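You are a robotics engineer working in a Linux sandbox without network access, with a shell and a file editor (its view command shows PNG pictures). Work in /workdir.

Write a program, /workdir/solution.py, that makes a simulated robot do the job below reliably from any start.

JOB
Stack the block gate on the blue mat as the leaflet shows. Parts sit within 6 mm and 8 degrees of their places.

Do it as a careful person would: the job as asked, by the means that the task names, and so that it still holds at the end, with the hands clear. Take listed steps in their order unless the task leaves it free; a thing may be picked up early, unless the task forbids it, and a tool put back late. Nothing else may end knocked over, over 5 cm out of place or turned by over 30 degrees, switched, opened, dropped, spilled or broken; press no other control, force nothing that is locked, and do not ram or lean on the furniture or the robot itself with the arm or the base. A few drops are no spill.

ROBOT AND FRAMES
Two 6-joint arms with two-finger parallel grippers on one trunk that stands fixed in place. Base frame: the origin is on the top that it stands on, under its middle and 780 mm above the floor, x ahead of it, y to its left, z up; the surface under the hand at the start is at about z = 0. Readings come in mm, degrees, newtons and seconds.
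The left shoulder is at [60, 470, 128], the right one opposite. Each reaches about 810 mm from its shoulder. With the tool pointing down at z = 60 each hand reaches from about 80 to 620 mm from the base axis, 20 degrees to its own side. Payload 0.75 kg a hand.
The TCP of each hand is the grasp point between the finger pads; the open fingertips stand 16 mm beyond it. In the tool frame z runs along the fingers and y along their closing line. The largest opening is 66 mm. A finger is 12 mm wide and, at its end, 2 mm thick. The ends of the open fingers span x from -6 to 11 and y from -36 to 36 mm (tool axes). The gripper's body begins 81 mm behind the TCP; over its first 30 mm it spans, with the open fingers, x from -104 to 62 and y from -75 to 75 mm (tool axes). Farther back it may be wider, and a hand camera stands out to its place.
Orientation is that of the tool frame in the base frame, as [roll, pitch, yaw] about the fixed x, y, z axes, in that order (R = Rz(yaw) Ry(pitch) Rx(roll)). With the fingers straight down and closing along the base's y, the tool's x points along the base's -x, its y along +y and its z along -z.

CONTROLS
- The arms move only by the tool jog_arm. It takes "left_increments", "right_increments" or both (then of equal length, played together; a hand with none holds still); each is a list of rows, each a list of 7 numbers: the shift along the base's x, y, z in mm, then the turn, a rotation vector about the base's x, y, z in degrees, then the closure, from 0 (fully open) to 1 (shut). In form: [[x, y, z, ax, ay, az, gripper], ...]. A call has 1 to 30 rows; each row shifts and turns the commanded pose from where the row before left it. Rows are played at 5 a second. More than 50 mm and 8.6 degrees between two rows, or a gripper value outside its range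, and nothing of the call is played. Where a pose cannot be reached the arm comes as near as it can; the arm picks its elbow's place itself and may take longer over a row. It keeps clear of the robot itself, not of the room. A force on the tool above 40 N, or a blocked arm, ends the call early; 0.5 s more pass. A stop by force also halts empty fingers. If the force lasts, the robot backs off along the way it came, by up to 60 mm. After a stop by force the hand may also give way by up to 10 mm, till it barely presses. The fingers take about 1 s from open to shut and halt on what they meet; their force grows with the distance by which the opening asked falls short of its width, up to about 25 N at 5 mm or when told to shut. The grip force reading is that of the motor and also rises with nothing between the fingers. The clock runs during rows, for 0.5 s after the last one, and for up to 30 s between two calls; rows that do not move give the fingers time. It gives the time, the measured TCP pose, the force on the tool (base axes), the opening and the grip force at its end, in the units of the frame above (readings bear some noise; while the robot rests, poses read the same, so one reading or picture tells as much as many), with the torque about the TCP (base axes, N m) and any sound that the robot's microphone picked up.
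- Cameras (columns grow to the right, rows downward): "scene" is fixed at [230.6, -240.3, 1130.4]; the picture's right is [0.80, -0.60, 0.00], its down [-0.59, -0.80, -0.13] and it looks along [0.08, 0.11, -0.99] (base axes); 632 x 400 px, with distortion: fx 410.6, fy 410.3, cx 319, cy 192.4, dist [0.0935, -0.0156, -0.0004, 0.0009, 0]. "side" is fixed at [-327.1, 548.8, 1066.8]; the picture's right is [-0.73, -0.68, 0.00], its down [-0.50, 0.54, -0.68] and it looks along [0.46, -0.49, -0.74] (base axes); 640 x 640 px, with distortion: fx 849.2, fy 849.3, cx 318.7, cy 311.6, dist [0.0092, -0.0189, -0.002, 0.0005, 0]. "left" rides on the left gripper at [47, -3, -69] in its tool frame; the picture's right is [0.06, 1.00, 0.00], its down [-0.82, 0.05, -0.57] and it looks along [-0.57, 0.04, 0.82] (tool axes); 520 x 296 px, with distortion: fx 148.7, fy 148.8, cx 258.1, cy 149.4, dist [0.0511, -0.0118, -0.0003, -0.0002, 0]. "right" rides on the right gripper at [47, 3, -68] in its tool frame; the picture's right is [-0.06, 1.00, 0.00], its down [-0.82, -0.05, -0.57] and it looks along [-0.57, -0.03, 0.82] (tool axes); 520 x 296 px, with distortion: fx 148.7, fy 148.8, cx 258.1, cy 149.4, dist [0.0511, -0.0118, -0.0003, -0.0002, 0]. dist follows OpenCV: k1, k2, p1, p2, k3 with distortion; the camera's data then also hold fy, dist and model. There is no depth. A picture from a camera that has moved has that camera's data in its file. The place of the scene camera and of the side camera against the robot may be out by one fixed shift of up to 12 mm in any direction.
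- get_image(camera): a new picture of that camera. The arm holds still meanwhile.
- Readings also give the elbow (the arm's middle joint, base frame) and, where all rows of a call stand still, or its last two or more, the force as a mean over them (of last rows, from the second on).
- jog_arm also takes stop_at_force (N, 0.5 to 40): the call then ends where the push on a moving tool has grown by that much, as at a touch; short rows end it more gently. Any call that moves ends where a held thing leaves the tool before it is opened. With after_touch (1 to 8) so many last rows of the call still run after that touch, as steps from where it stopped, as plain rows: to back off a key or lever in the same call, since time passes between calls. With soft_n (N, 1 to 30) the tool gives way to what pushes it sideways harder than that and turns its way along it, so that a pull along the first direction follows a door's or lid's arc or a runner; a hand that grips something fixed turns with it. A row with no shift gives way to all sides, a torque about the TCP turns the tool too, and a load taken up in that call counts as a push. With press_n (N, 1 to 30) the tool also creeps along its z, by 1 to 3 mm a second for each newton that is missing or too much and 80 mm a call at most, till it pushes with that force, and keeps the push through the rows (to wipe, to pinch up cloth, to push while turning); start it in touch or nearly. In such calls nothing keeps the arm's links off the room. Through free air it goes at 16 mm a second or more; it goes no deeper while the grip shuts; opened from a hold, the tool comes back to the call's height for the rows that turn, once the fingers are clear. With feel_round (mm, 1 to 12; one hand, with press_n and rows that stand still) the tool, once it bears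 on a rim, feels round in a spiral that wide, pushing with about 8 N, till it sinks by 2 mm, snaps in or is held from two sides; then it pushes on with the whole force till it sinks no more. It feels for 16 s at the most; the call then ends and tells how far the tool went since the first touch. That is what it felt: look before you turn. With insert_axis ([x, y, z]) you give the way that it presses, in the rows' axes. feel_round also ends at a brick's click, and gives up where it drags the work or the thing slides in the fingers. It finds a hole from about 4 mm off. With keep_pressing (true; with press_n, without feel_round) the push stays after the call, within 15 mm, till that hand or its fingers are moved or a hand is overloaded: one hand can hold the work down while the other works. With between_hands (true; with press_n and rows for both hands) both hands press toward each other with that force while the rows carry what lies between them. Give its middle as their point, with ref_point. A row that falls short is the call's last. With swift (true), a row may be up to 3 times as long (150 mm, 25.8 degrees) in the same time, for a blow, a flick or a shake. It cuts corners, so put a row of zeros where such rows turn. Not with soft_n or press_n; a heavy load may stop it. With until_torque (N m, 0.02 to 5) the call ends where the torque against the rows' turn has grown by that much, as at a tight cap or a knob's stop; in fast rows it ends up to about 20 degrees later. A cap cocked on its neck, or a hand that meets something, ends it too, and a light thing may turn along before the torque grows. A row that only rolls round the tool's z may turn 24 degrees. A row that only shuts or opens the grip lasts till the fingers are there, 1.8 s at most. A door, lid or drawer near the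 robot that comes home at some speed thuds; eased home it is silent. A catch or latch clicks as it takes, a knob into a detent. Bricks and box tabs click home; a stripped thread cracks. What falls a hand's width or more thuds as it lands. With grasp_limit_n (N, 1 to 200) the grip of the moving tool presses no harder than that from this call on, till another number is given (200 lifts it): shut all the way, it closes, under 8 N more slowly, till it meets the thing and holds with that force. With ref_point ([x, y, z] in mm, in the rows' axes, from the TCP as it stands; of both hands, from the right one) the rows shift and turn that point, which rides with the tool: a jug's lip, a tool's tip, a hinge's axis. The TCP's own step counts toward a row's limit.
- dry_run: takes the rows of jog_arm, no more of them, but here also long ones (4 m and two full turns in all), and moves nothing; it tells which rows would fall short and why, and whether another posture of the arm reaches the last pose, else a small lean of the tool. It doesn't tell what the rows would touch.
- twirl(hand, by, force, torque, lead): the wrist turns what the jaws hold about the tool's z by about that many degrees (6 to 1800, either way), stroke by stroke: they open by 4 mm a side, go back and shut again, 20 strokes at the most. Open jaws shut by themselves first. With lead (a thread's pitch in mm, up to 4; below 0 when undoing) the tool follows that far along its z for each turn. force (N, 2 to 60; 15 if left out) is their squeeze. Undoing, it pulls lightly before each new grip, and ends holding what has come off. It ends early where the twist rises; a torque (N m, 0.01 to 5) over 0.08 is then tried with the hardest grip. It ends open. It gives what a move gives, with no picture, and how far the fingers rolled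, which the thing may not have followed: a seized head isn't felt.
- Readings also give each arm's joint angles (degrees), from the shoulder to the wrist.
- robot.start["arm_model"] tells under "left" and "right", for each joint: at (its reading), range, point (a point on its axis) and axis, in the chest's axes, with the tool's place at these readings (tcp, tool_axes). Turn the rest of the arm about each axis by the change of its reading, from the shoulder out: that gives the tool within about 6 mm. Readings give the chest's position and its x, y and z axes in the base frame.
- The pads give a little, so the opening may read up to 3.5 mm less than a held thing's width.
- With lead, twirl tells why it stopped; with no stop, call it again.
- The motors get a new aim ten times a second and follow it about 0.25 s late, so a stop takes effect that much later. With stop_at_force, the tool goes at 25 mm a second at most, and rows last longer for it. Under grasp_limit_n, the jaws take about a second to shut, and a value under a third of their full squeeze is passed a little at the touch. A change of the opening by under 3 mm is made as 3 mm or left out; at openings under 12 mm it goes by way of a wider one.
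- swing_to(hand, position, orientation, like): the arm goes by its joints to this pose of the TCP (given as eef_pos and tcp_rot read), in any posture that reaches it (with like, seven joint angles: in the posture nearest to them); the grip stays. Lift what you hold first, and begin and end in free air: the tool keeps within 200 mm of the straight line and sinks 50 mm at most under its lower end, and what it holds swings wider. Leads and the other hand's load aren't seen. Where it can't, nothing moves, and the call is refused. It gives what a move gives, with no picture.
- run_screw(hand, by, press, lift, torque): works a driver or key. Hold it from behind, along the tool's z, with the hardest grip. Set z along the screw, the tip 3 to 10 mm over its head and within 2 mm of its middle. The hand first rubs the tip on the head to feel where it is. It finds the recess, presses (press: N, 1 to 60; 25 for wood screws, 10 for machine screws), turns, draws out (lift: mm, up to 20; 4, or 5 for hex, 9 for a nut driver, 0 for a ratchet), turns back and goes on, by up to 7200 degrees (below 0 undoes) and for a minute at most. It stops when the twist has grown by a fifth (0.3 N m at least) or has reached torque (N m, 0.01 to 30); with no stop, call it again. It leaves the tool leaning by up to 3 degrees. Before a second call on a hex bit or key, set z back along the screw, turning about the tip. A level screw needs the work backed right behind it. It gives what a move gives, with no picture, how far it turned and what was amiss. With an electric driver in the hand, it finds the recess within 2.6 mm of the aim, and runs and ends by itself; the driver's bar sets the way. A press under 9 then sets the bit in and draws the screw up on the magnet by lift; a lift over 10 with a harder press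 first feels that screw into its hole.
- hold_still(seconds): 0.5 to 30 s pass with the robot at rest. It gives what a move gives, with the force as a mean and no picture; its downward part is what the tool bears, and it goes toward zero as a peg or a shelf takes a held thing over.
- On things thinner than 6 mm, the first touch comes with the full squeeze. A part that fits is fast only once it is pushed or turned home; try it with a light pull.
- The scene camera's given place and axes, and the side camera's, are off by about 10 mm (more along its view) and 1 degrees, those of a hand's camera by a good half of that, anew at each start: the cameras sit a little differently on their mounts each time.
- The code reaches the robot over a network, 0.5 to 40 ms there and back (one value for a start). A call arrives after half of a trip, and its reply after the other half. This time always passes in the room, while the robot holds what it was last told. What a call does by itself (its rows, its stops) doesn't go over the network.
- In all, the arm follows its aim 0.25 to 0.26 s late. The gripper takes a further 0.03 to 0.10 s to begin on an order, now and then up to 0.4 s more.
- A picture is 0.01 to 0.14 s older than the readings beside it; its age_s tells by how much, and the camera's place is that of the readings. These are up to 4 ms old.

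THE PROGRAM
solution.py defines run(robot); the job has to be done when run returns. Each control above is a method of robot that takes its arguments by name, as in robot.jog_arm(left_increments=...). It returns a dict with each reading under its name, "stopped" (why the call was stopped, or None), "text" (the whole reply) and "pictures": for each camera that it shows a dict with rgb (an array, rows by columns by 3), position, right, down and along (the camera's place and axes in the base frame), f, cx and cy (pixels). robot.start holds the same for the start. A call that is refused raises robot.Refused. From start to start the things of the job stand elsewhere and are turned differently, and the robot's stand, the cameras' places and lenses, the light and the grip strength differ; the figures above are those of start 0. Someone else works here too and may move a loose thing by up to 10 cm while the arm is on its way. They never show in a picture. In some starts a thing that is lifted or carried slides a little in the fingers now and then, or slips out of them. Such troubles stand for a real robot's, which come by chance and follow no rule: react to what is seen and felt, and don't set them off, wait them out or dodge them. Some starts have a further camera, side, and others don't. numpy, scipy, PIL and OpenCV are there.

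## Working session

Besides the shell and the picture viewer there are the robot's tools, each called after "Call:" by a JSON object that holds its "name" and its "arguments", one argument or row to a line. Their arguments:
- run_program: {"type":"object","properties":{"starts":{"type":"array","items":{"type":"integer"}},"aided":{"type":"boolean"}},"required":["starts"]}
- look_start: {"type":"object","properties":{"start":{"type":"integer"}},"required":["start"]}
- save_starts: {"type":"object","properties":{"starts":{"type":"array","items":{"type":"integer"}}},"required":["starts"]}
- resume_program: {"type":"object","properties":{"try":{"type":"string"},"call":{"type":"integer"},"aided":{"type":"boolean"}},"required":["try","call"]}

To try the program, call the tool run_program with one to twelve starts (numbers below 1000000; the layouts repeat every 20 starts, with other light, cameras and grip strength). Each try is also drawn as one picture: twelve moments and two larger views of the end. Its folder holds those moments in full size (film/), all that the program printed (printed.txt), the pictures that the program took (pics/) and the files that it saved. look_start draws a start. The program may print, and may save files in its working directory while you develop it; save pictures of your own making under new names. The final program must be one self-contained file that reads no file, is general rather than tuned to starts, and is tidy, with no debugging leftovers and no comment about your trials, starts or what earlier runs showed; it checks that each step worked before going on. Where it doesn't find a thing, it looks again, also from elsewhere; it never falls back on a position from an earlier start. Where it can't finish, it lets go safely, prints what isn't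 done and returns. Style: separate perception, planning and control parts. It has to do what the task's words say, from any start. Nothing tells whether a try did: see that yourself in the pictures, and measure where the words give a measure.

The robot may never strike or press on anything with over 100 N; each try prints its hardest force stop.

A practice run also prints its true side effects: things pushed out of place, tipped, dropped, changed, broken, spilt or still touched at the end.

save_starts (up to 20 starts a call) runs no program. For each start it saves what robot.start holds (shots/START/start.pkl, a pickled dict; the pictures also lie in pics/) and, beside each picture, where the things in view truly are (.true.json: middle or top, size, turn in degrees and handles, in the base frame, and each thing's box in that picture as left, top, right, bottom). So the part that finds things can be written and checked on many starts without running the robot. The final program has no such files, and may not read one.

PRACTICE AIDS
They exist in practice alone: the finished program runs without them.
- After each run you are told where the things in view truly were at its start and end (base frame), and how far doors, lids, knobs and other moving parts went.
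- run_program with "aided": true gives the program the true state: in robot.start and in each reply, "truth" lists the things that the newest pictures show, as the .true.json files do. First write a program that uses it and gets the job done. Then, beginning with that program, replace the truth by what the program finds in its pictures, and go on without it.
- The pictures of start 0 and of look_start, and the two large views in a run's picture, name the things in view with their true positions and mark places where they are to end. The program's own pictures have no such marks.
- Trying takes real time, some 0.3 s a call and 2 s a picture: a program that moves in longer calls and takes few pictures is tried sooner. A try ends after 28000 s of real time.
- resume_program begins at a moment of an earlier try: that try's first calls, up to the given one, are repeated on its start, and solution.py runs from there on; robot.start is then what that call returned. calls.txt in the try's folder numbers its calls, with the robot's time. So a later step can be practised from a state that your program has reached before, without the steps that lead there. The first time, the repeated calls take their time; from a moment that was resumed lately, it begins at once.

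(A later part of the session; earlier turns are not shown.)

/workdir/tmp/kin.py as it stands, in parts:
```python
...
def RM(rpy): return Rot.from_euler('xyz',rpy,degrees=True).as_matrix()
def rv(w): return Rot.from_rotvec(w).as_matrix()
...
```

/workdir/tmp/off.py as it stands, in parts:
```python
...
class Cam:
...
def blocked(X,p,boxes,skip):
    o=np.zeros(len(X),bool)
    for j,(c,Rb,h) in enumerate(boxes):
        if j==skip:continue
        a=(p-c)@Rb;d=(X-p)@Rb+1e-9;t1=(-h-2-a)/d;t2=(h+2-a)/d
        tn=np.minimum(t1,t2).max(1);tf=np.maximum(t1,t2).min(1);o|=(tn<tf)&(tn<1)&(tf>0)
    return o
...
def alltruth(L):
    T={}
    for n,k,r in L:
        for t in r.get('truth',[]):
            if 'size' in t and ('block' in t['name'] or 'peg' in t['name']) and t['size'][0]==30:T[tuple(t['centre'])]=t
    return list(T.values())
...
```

View /workdir/tmp/a.png

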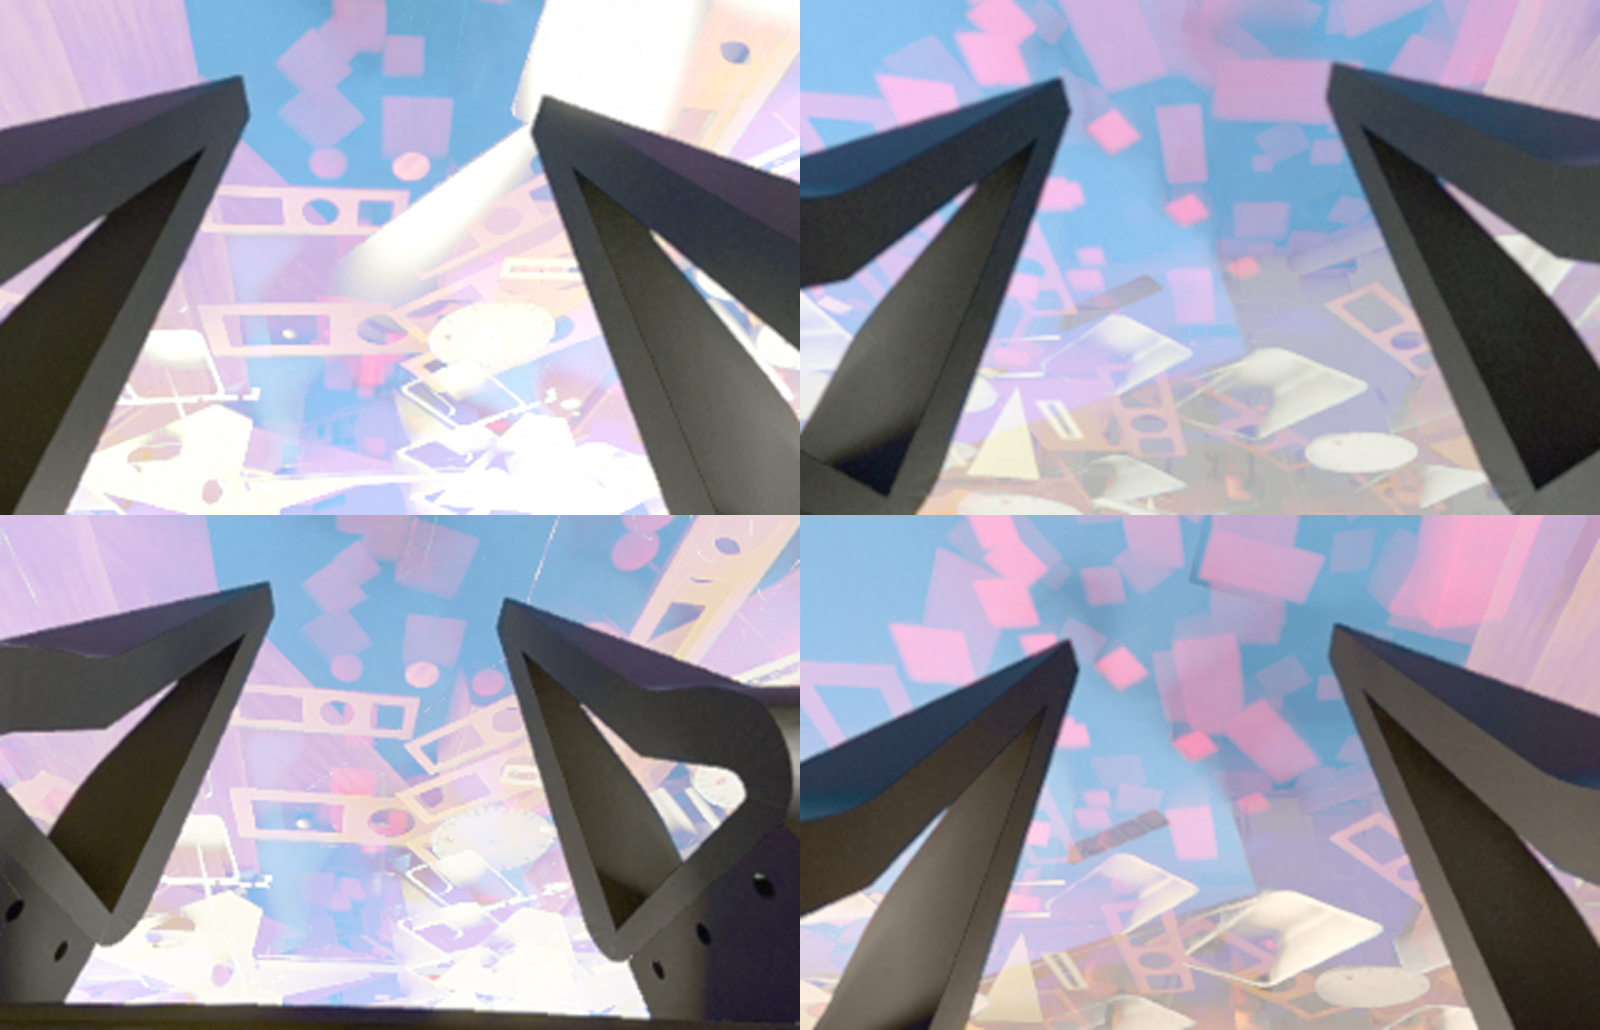

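```bash
cd /workdir; cat > tmp/f2.py <<'E'
import sys;sys.path.insert(0,'tmp')
from off import *
from scipy.optimize import least_squares
O=pickle.load(open('tmp/fing.pkl','rb'))
# views: (camera index, image, width)
V=[]
for i,o in enumerate(O): V.append((i,np.max(o['ims'],0),o['w']))
for s in(2,8,17):
    L=pickle.load(open(f'runs/005_start{s}/log.pkl','rb'))
    for side in('left','right'):
        first=True
        for n,k,r in L:
            if 'left_eef_pos' in r:last=r
            if n=='get_image' and k['camera']==side:
                P=r['pictures'][side];c=Cam(P);Rt=RM(last[side+'_tcp_rot']);pt=np.array(last[side+'_eef_pos'])
                if first:O.append(dict(s=s,side=side,m=(c.p-pt)@Rt,R=Rt.T@c.R,P=P));first=False
                V.append((len(O)-1,P['rgb'],last[side+'_grip_width']))
for o in O:
    o['cam']=Cam(dict(o['P'],rgb=None))
    o['m']=np.array([47,-3 if o['side']=='left' else 3,-68.6])
par=np.array([6,0,.45,.4, -6,0,-.1,0, 0.])
def pts(par,w):
    xa,ya,a1,a2,xb,yb,b1,b2,zb=par;X=[];T=[]
    for s in(-1,1):
        A=np.array([xa,s*(w/2+ya),16]);B=np.array([xb,s*(w/2+yb),16+zb])
        for P0,d,ts in((A,np.array([a1,s*a2,-1]),np.linspace(2,26,13)),(B,np.array([b1,s*b2,-1]),np.linspace(2,45,15)),(B,A-B,np.linspace(.2,.8,5))):
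            for t in ts:X.append(P0+d*t);T.append(d*(s if P0 is A or d[2]>-.9 else -s))
    return np.array(X),np.array(T)
def proj(o,x,X):return o['cam'].proj(X,o['m']+x[:3],rv(x[3:])@o['R'])
def normals(o,x,X,T):
    U=proj(o,x,X);t=proj(o,x,X+T*.01)-U;t/=np.linalg.norm(t,axis=1)[:,None];return U,np.c_[-t[:,1],t[:,0]]
def smp(im,U):return cv2.remap(im,U.astype(np.float32),None,cv2.INTER_LINEAR,borderMode=cv2.BORDER_REPLICATE)
XS=np.zeros((len(O),6));B=[np.clip(v[1].max(-1).astype(np.float32),25,110) for v in V]
for i,o in enumerate(O):
    k=[j for j,v in enumerate(V) if v[0]==i][0];X,T=pts(par,V[k][2]);U,N=normals(o,XS[i],X,T)
    g=np.array(list(itertools.product(np.arange(-22,23,1.5),repeat=3)));U=o['cam'].proj(X[None]-g[:,None],o['m'],o['R'])
    sc=(smp(B[k],U+N*3)-smp(B[k],U-N*3)).sum(1);XS[i,:3]=g[sc.argmax()]
for rng in(12,9,6,4,3,2,2,2):
    M=[]
    for k,(i,im,w) in enumerate(V):
        X,T=pts(par,w);U,N=normals(O[i],XS[i],X,T);s=np.arange(-rng-1,rng+1.01,.25)
        P=U[:,None]+N[:,None]*s[None,:,None];C=smp(im.max(-1).astype(np.float32),P);G=(C[:,8:]-C[:,:-8])*(C[:,:-8]<90)
        j=G.argmax(1);ok=(G.max(1)>25)&(U[:,1]<290)&(j>0)&(j<G.shape[1]-1);M.append((U+N*s[4:-4][j,None],N,ok))
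    def f(z):
        x=z[9:].reshape(-1,6);r=[(x/[6,6,6,.008,.008,.008]).ravel()*.5,[z[8]*10]]
        for (i,im,w),(U,N,ok) in zip(V,M): r.append((((proj(O[i],x[i],pts(z[:9],w)[0])-U)*N).sum(1))[ok])
        return np.concatenate(r)
    S=least_squares(f,np.r_[par,XS.ravel()],loss='soft_l1',f_scale=rng*.25,max_nfev=8);par=S.x[:9];XS=S.x[9:].reshape(-1,6)
    print(rng,par,np.median(abs(S.fun)).round(2),len(S.fun))
for o,x in zip(O,XS):print(o['s'],o['side'],x[:3],np.degrees(x[3:]))
print(XS.mean(0),XS.std(0))
pickle.dump((par,XS),open('tmp/fpar.pkl','wb'))
ims=[]
for k in(0,1,4,5,12,13,14,15):
    i,im,w=V[k];im=cv2.resize(im[80:296,100:420],None,fx=2.4,fy=2.4,interpolation=cv2.INTER_CUBIC).copy()
    for u in proj(O[i],XS[i],pts(par,w)[0]):cv2.circle(im,tuple(((u+.5-[100,80])*2.4).astype(int).tolist()),2,(255,255,0),-1)
    ims.append(im)
cv2.imwrite('tmp/a.png',np.vstack([np.hstack(ims[i:i+2]) for i in (0,4,6)])[:,:,::-1])
E
time python3 tmp/f2.py
```

```text
12 [ 6.    0.01  0.46  0.45 -6.    0.02 -0.12  0.04  0.  ] 1.83 920
9 [ 5.19  2.63  0.42  0.5  -8.81  1.75 -0.05  0.01 -0.01] 1.54 856
6 [ 5.16  2.69  0.37  0.63 -8.78  1.77 -0.06  0.   -0.01] 1.36 788
4 [ 4.15  5.06  0.5   0.39 -8.15  1.67 -0.06  0.01  0.  ] 0.87 688
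3 [ 4.15  5.05  0.52  0.37 -8.15  1.68 -0.06  0.01  0.  ] 0.7 648
2 [ 4.15  5.05  0.53  0.37 -8.15  1.68 -0.05  0.01  0.  ] 0.58 573
2 [ 4.15  5.03  0.53  0.34 -8.2   1.61 -0.04  0.01 -0.  ] 0.53 565
2 [ 4.15  5.03  0.53  0.35 -8.2   1.61 -0.04  0.01 -0.  ] 0.51 565
1 left [-21.24   1.93  19.83] [-0.03  0.37 -0.04]
1 right [-21.    -0.9   12.33] [ 0.18  1.44 -0.09]
3 left [ 3.59 21.69 20.07] [ 0.51  0.5  -0.08]
3 right [20.17 11.91 21.67] [-2.55 -3.01  2.6 ]
6 left [ 17.31 -15.81  21.79] [ 0.61  0.16 -0.49]
6 right [  2.47 -18.28  21.28] [-0.11  0.06 -2.06]
11 left [  1.82 -21.06  22.31] [ 0.34 -0.37 -0.04]
11 right [ 1.42 21.21 21.05] [ 0.34  0.51 -0.08]
12 left [  1.1  -22.36  22.47] [1.15 2.79 1.  ]
12 right [-16.78  -1.31  18.34] [ 0.02  0.7  -0.  ]
15 left [  5.89 -21.17  20.11] [-1.27  0.94  0.07]
15 right [  8.54 -20.22  21.6 ] [-0.31  0.48 -0.06]
2 left [-16.17   3.68  11.97] [-0.09 -2.99 -0.04]
2 right [21.99 -2.43  2.48] [0.28 0.51 0.15]
8 left [ -0.32 -22.94  20.76] [-6.06 -3.16  1.16]
8 right [ 0.12 17.35 -8.67] [ 3.62  3.55 -2.55]
17 left [ -0.6  -16.36  15.16] [-1.96  2.79 -0.09]
17 right [ 0.12 21.96 10.09] [1.17 3.61 2.25]
[ 0.47 -3.51 16.37 -0.    0.01  0.  ] [12.37 16.38  8.04  0.03  0.03  0.02]
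real	0m33.845s
user	0m35.630s
sys	0m0.472s
```

View /workdir/tmp/a.png

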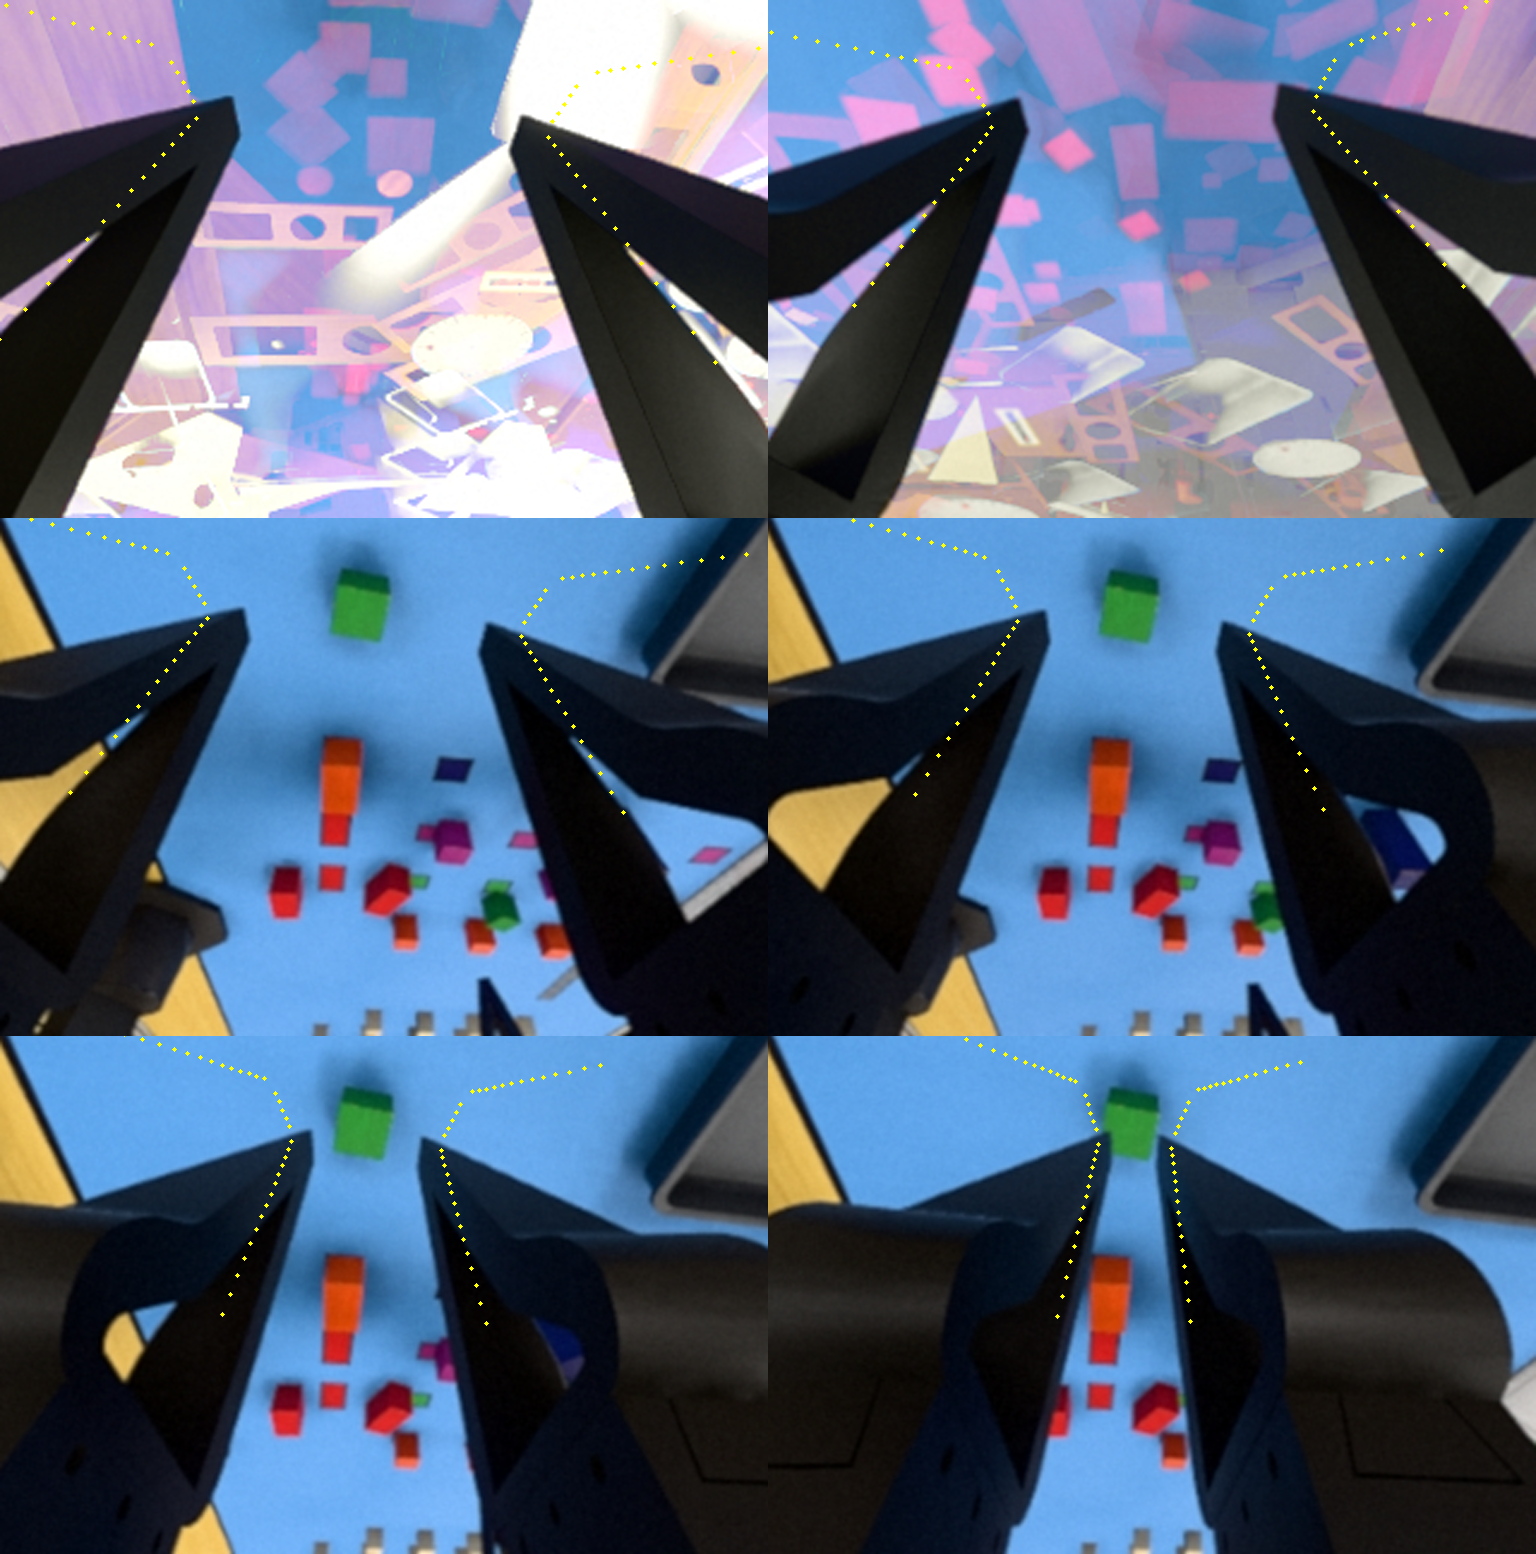

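```bash
cd /workdir; sed -i 's/return U,np.c_\[-t\[:,1\],t\[:,0\]\]/N=np.c_[-t[:,1],t[:,0]];C=np.repeat([U[:33].mean(0),U[33:].mean(0)],33,0);return U,N*np.sign(((U-C)*N).sum(1))[:,None]/' tmp/f2.py; time python3 tmp/f2.py
```

```text
12 [ 5.99 -0.06  0.23  0.48 -6.01 -0.02 -0.31  0.09  0.01] 0.46 2830
9 [ 8.5  -0.02  0.17  0.52 -1.85 -0.03 -0.37  0.1  -0.02] 0.18 2839
6 [ 8.45  0.04  0.17  0.52 -1.81 -0.05 -0.37  0.1  -0.01] 0.18 2824
4 [ 8.45  0.05  0.18  0.51 -1.76 -0.05 -0.36  0.1  -0.01] 0.19 2792
3 [ 8.47  0.05  0.17  0.52 -1.81 -0.03 -0.36  0.1  -0.01] 0.21 2789
2 [ 8.47  0.08  0.18  0.5  -1.78 -0.03 -0.36  0.1  -0.01] 0.21 2774
2 [ 8.48  0.08  0.18  0.51 -1.77 -0.03 -0.36  0.1  -0.01] 0.22 2778
2 [ 8.46  0.09  0.18  0.5  -1.78 -0.03 -0.36  0.1  -0.01] 0.22 2776
1 left [-3.34  0.74  8.76] [-0.13  0.34 -0.41]
1 right [-2.04  0.47 -1.52] [ 0.42 -0.14  0.02]
3 left [-1.59 -1.53 -3.7 ] [ 0.02  0.01 -0.64]
3 right [-3.03 -6.19 -1.12] [ 0.15 -0.44  0.04]
6 left [  4.26   2.43 -13.74] [ 0.17  0.07 -0.48]
6 right [8.09 0.72 3.33] [ 0.74 -0.1   0.78]
11 left [  1.57  -5.45 -15.56] [-0.03  0.1  -0.59]
11 right [ 1.59  3.57 -4.06] [-0.01 -0.36  0.11]
12 left [-6.57  2.1   3.09] [-0.04  0.04 -0.07]
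12 right [ 4.42 -0.25  3.05] [ 0.16 -0.24  0.07]
15 left [-3.71  6.06  0.21] [ 0.22  0.45 -0.26]
15 right [1.49 3.46 1.05] [-0.04  0.16 -0.18]
2 left [ 2.11  3.45 -6.44] [-0.33 -0.13 -0.16]
2 right [-2.72 -5.69 -1.66] [0.57 0.27 0.38]
8 left [-5.89  0.3   2.33] [0.08 0.02 0.08]
8 right [-0.42 -2.26 -3.25] [ 0.46  0.05 -0.36]
17 left [1.51 2.65 1.73] [-0.17 -0.15 -0.  ]
17 right [5.31 2.44 0.74] [-0.06  0.21  0.46]
[ 0.06  0.39 -1.49  0.    0.   -0.  ] [3.88 3.36 5.76 0.   0.   0.01]
real	0m43.008s
user	0m46.092s
sys	0m0.524s
```

View /workdir/tmp/a.png

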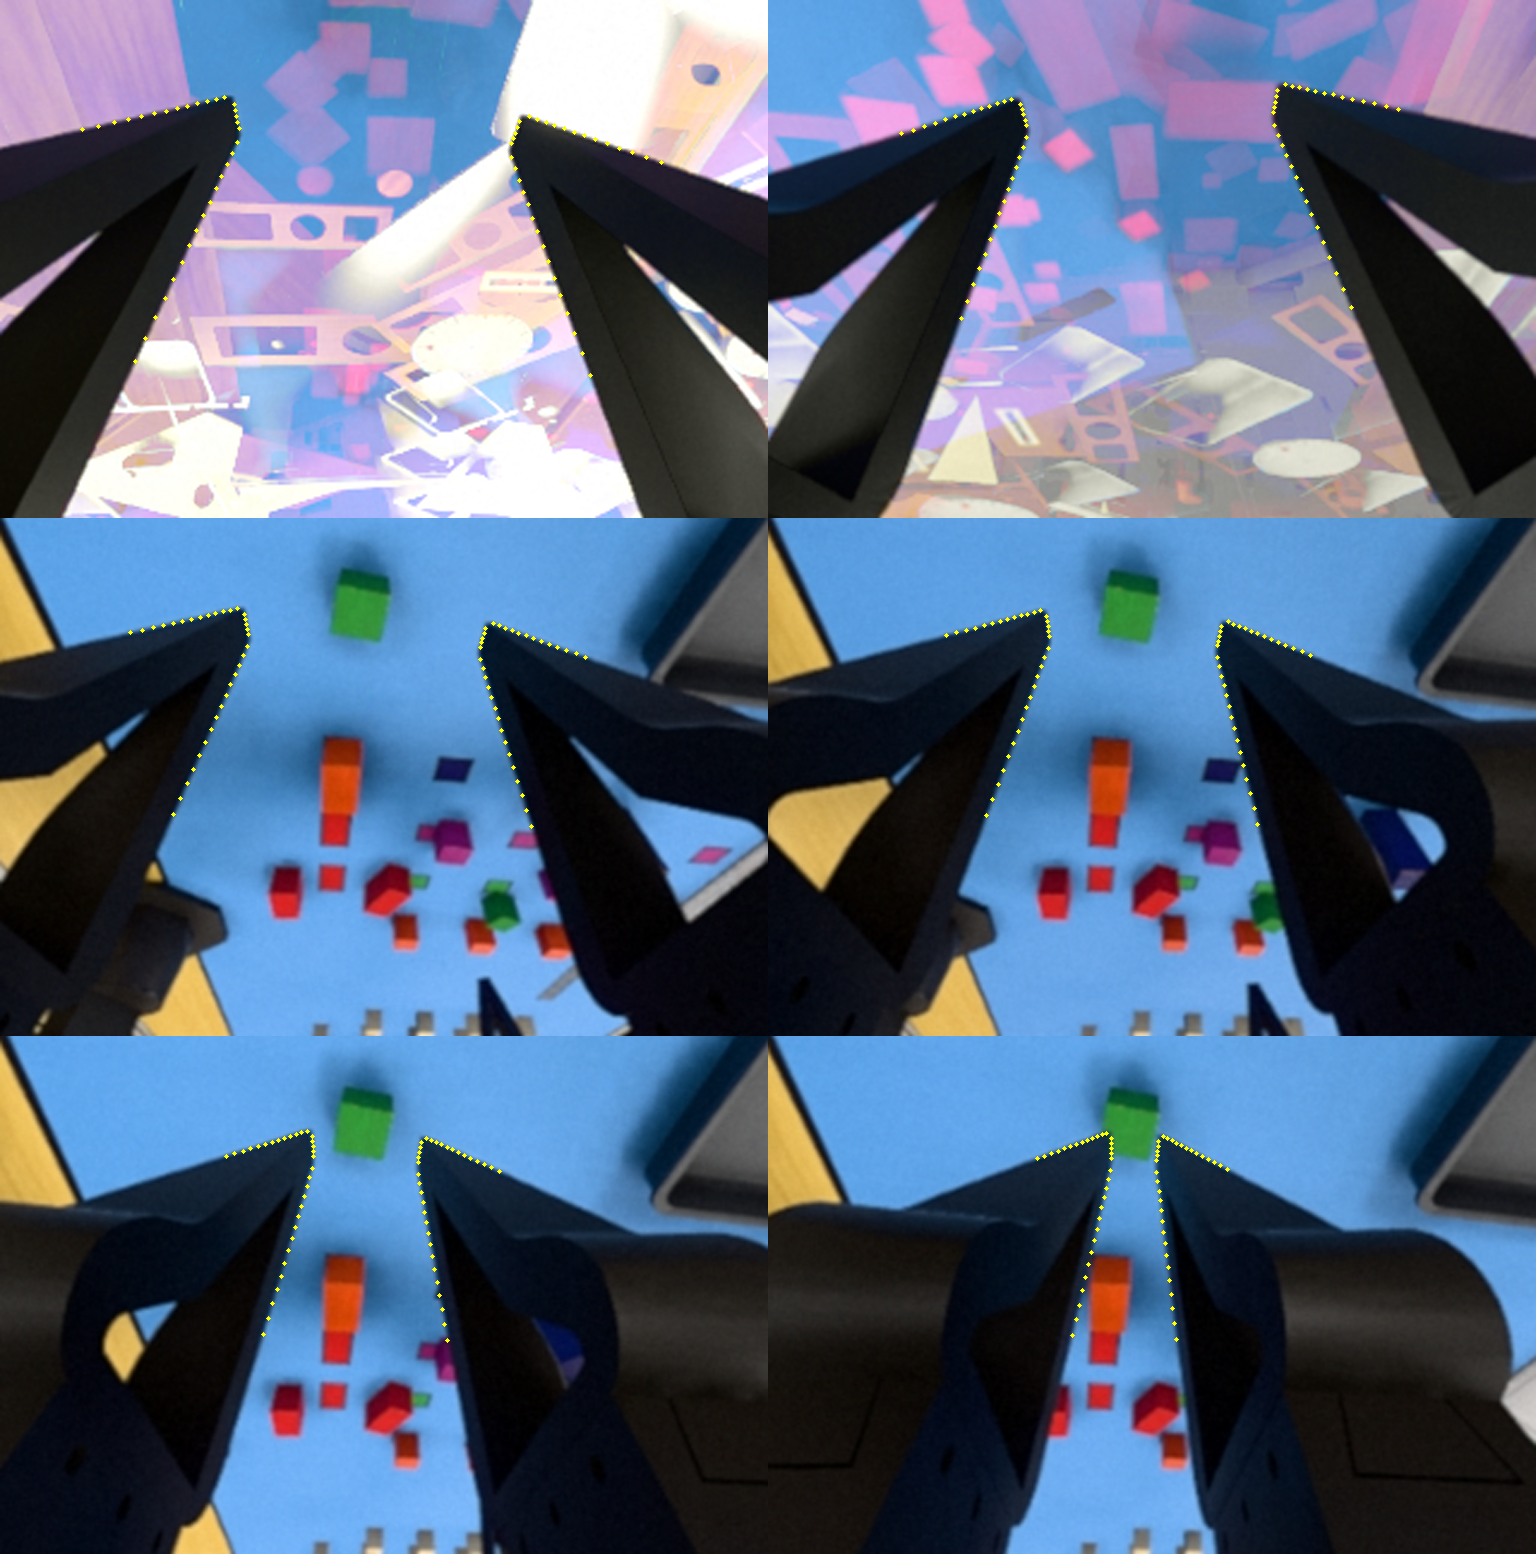

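Call:
{"name": "save_starts", "arguments": {
  "starts": [120,121,122,123,124,125,126,127,128,129,130,131,132,133,134,135,136,137,138,139]
}}

```text
shots/120: start.pkl, pics/000_scene.true.json, pics/000_right.true.json, pics/000_left.true.json, pics/000_side.true.json
shots/121: start.pkl, pics/000_scene.true.json, pics/000_right.true.json, pics/000_left.true.json, pics/000_side.true.json
shots/122: start.pkl, pics/000_scene.true.json, pics/000_right.true.json, pics/000_left.true.json, pics/000_side.true.json
shots/123: start.pkl, pics/000_scene.true.json, pics/000_right.true.json, pics/000_left.true.json, pics/000_side.true.json
shots/124: start.pkl, pics/000_scene.true.json, pics/000_right.true.json, pics/000_left.true.json, pics/000_side.true.json
shots/125: start.pkl, pics/000_scene.true.json, pics/000_right.true.json, pics/000_left.true.json, pics/000_side.true.json
shots/126: start.pkl, pics/000_scene.true.json, pics/000_right.true.json, pics/000_left.true.json, pics/000_side.true.json
shots/127: start.pkl, pics/000_scene.true.json, pics/000_right.true.json, pics/000_left.true.json, pics/000_side.true.json
shots/128: start.pkl, pics/000_scene.true.json, pics/000_right.true.json, pics/000_left.true.json, pics/000_side.true.json
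shots/129: start.pkl, pics/000_scene.true.json, pics/000_right.true.json, pics/000_left.true.json, pics/000_side.true.json
shots/130: start.pkl, pics/000_scene.true.json, pics/000_right.true.json, pics/000_left.true.json, pics/000_side.true.json
shots/131: start.pkl, pics/000_scene.true.json, pics/000_right.true.json, pics/000_left.true.json, pics/000_side.true.json
shots/132: start.pkl, pics/000_scene.true.json, pics/000_right.true.json, pics/000_left.true.json, pics/000_side.true.json
shots/133: start.pkl, pics/000_scene.true.json, pics/000_right.true.json, pics/000_left.true.json, pics/000_side.true.json
shots/134: start.pkl, pics/000_scene.true.json, pics/000_right.true.json, pics/000_left.true.json, pics/000_side.true.json
shots/135: start.pkl, pics/000_scene.true.json, pics/000_right.true.json, pics/000_left.true.json, pics/000_side.true.json
shots/136: start.pkl, pics/000_scene.true.json, pics/000_right.true.json, pics/000_left.true.json, pics/000_side.true.json
shots/137: start.pkl, pics/000_scene.true.json, pics/000_right.true.json, pics/000_left.true.json, pics/000_side.true.json
shots/138: start.pkl, pics/000_scene.true.json, pics/000_right.true.json, pics/000_left.true.json, pics/000_side.true.json
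shots/139: start.pkl, pics/000_scene.true.json, pics/000_right.true.json, pics/000_left.true.json, pics/000_side.true.json
```

```bash
cd /workdir; cat > tmp/c1.py <<'E'
import sys;sys.path.insert(0,'tmp')
from off import *
import collections,glob
O=pickle.load(open('tmp/fits.pkl','rb'))
S=collections.defaultdict(list)
def add(F,T,key):
    cam=F['cam'];im=cv2.GaussianBlur(cam.rgb,(0,0),.7).astype(np.float32)
    for j,(c,Rb,h) in enumerate(F['boxes']):
        if np.linalg.norm(c-F['p'])>330 or ((c-F['p'])@F['R'])[2]<30:continue
        n=T[j]['name']+(str(round(T[j]['centre'][1])) if 'peg' in T[j]['name'] else '')
        for a in range(3):
            for s in(-1,1):
                N=Rb[:,a]*s;X=(c+N*h[a])[None];v=F['p']-X[0]
                if N@v/np.linalg.norm(v)<.3 or blocked(X,F['p'],F['boxes'],j)[0]:continue
                u=cam.proj(X,F['p'],F['R'])[0].round().astype(int)
                if 4<u[0]<515 and 4<u[1]<110:S[n,a==2].append((*im[u[1],u[0]],key))
for s in O:
    T=alltruth(pickle.load(open(f'runs/004_start{s}/log.pkl','rb')))
    for F in O[s]:add(F,T,s)
for k in sorted(S):
    a=np.array(S[k])[:,:3];m=a.max(1)+10;r,g,b=a.T
    p=lambda v:np.percentile(v,[1,10,50,90,99]).round(2)
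    print(k,len(a),'max',p(m-10).round(),'r-g',p((r-g)/m),'g-b',p((g-b)/m))
for s in range(20):
    st=pickle.load(open(f'shots/{s}/start.pkl','rb'))
    if s<6:print(st['chest position'],st['chest axes'][0],st['left_eef_pos'],st['right_eef_pos'])
P=np.array([[pickle.load(open(f'shots/{s}/start.pkl','rb'))[k+'_eef_pos'] for k in('left','right')] for s in range(20)]);print(P.min(0),P.max(0))
E
python3 tmp/c1.py
```

```text
('green block', False) 64 max [ 29.  34.  48. 111. 134.] r-g [-0.91 -0.88 -0.82 -0.76 -0.7 ] g-b [0.19 0.28 0.43 0.62 0.65]
('green block', True) 162 max [ 72.  98. 116. 155. 173.] r-g [-0.87 -0.86 -0.79 -0.59 -0.4 ] g-b [0.5  0.61 0.74 0.82 0.85]
('long blue block', False) 41 max [29. 34. 44. 55. 99.] r-g [-0.37 -0.23 -0.13 -0.08 -0.02] g-b [-0.79 -0.73 -0.65 -0.56 -0.4 ]
('long blue block', True) 37 max [ 39.  55.  72. 100. 103.] r-g [-0.04 -0.03  0.    0.05  0.06] g-b [-0.82 -0.79 -0.64 -0.47 -0.31]
('long orange block', False) 7 max [ 68.  77. 119. 217. 239.] r-g [0.65 0.66 0.68 0.73 0.74] g-b [0.06 0.08 0.23 0.26 0.26]
('long orange block', True) 10 max [179. 182. 204. 235. 253.] r-g [0.62 0.63 0.65 0.67 0.67] g-b [0.18 0.25 0.27 0.3  0.3 ]
('long red block', False) 13 max [ 42.  47.  80. 143. 217.] r-g [0.73 0.77 0.87 0.9  0.93] g-b [-0.34 -0.25 -0.17 -0.04  0.03]
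('long red block', True) 28 max [ 88. 142. 166. 211. 221.] r-g [-0.18  0.74  0.84  0.87  0.88] g-b [-0.25  0.03  0.04  0.05  0.06]
('orange block', False) 36 max [ 63.  70.  92. 114. 126.] r-g [0.66 0.69 0.71 0.75 0.77] g-b [0.05 0.1  0.16 0.19 0.22]
('orange block', True) 27 max [204. 220. 238. 252. 255.] r-g [0.37 0.49 0.61 0.64 0.66] g-b [0.07 0.1  0.19 0.22 0.23]
('purple block', False) 47 max [ 24.  33.  55. 112. 177.] r-g [0.38 0.63 0.76 0.81 0.83] g-b [-0.82 -0.81 -0.74 -0.62 -0.41]
('purple block', True) 111 max [102. 125. 140. 178. 215.] r-g [0.45 0.59 0.71 0.76 0.83] g-b [-0.57 -0.51 -0.45 -0.34 -0.23]
('round peg235', False) 13 max [ 38.  44.  67. 137. 198.] r-g [0.75 0.76 0.8  0.88 0.89] g-b [-0.5  -0.4  -0.38 -0.12 -0.08]
('round peg235', True) 9 max [146. 151. 167. 248. 249.] r-g [0.61 0.61 0.67 0.76 0.76] g-b [0.04 0.04 0.06 0.07 0.07]
('round peg300', False) 15 max [ 72.  75.  89. 121. 132.] r-g [0.1  0.1  0.13 0.15 0.17] g-b [0.6  0.64 0.68 0.74 0.75]
('round peg300', True) 12 max [195. 203. 232. 255. 255.] r-g [0.05 0.12 0.21 0.23 0.25] g-b [0.52 0.55 0.65 0.72 0.74]
[0.1, 0.1, 128.0] [1.0, -0.0004, 0.0] [347.5, 349.4, 281.3] [392.3, -615.3, 211.1]
[0.0, -0.1, 127.9] [1.0, -0.0004, 0.0] [279.6, 216.7, 312.7] [393.4, -611.6, 207.2]
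[-0.0, 0.1, 128.0] [1.0, -0.0004, 0.0] [328.4, 258.5, 220.6] [375.6, -649.8, 216.9]
[-0.2, -0.0, 127.9] [1.0, -0.0004, 0.0] [340.7, 242.2, 265.3] [349.8, -48.7, 218.6]
[-0.0, -0.3, 128.1] [1.0, -0.0004, 0.0] [326.7, 261.1, 270.8] [289.3, -5.3, 220.5]
[0.1, -0.0, 127.9] [1.0, -0.0004, 0.0] [348.9, 230.3, 250.9] [341.2, -87.5, 219.1]
[[ 279.6  191.7  219.9]
 [ 284.9 -649.8  207. ]] [[423.9 349.4 313.1]
 [393.4  -5.3 265.7]]
```

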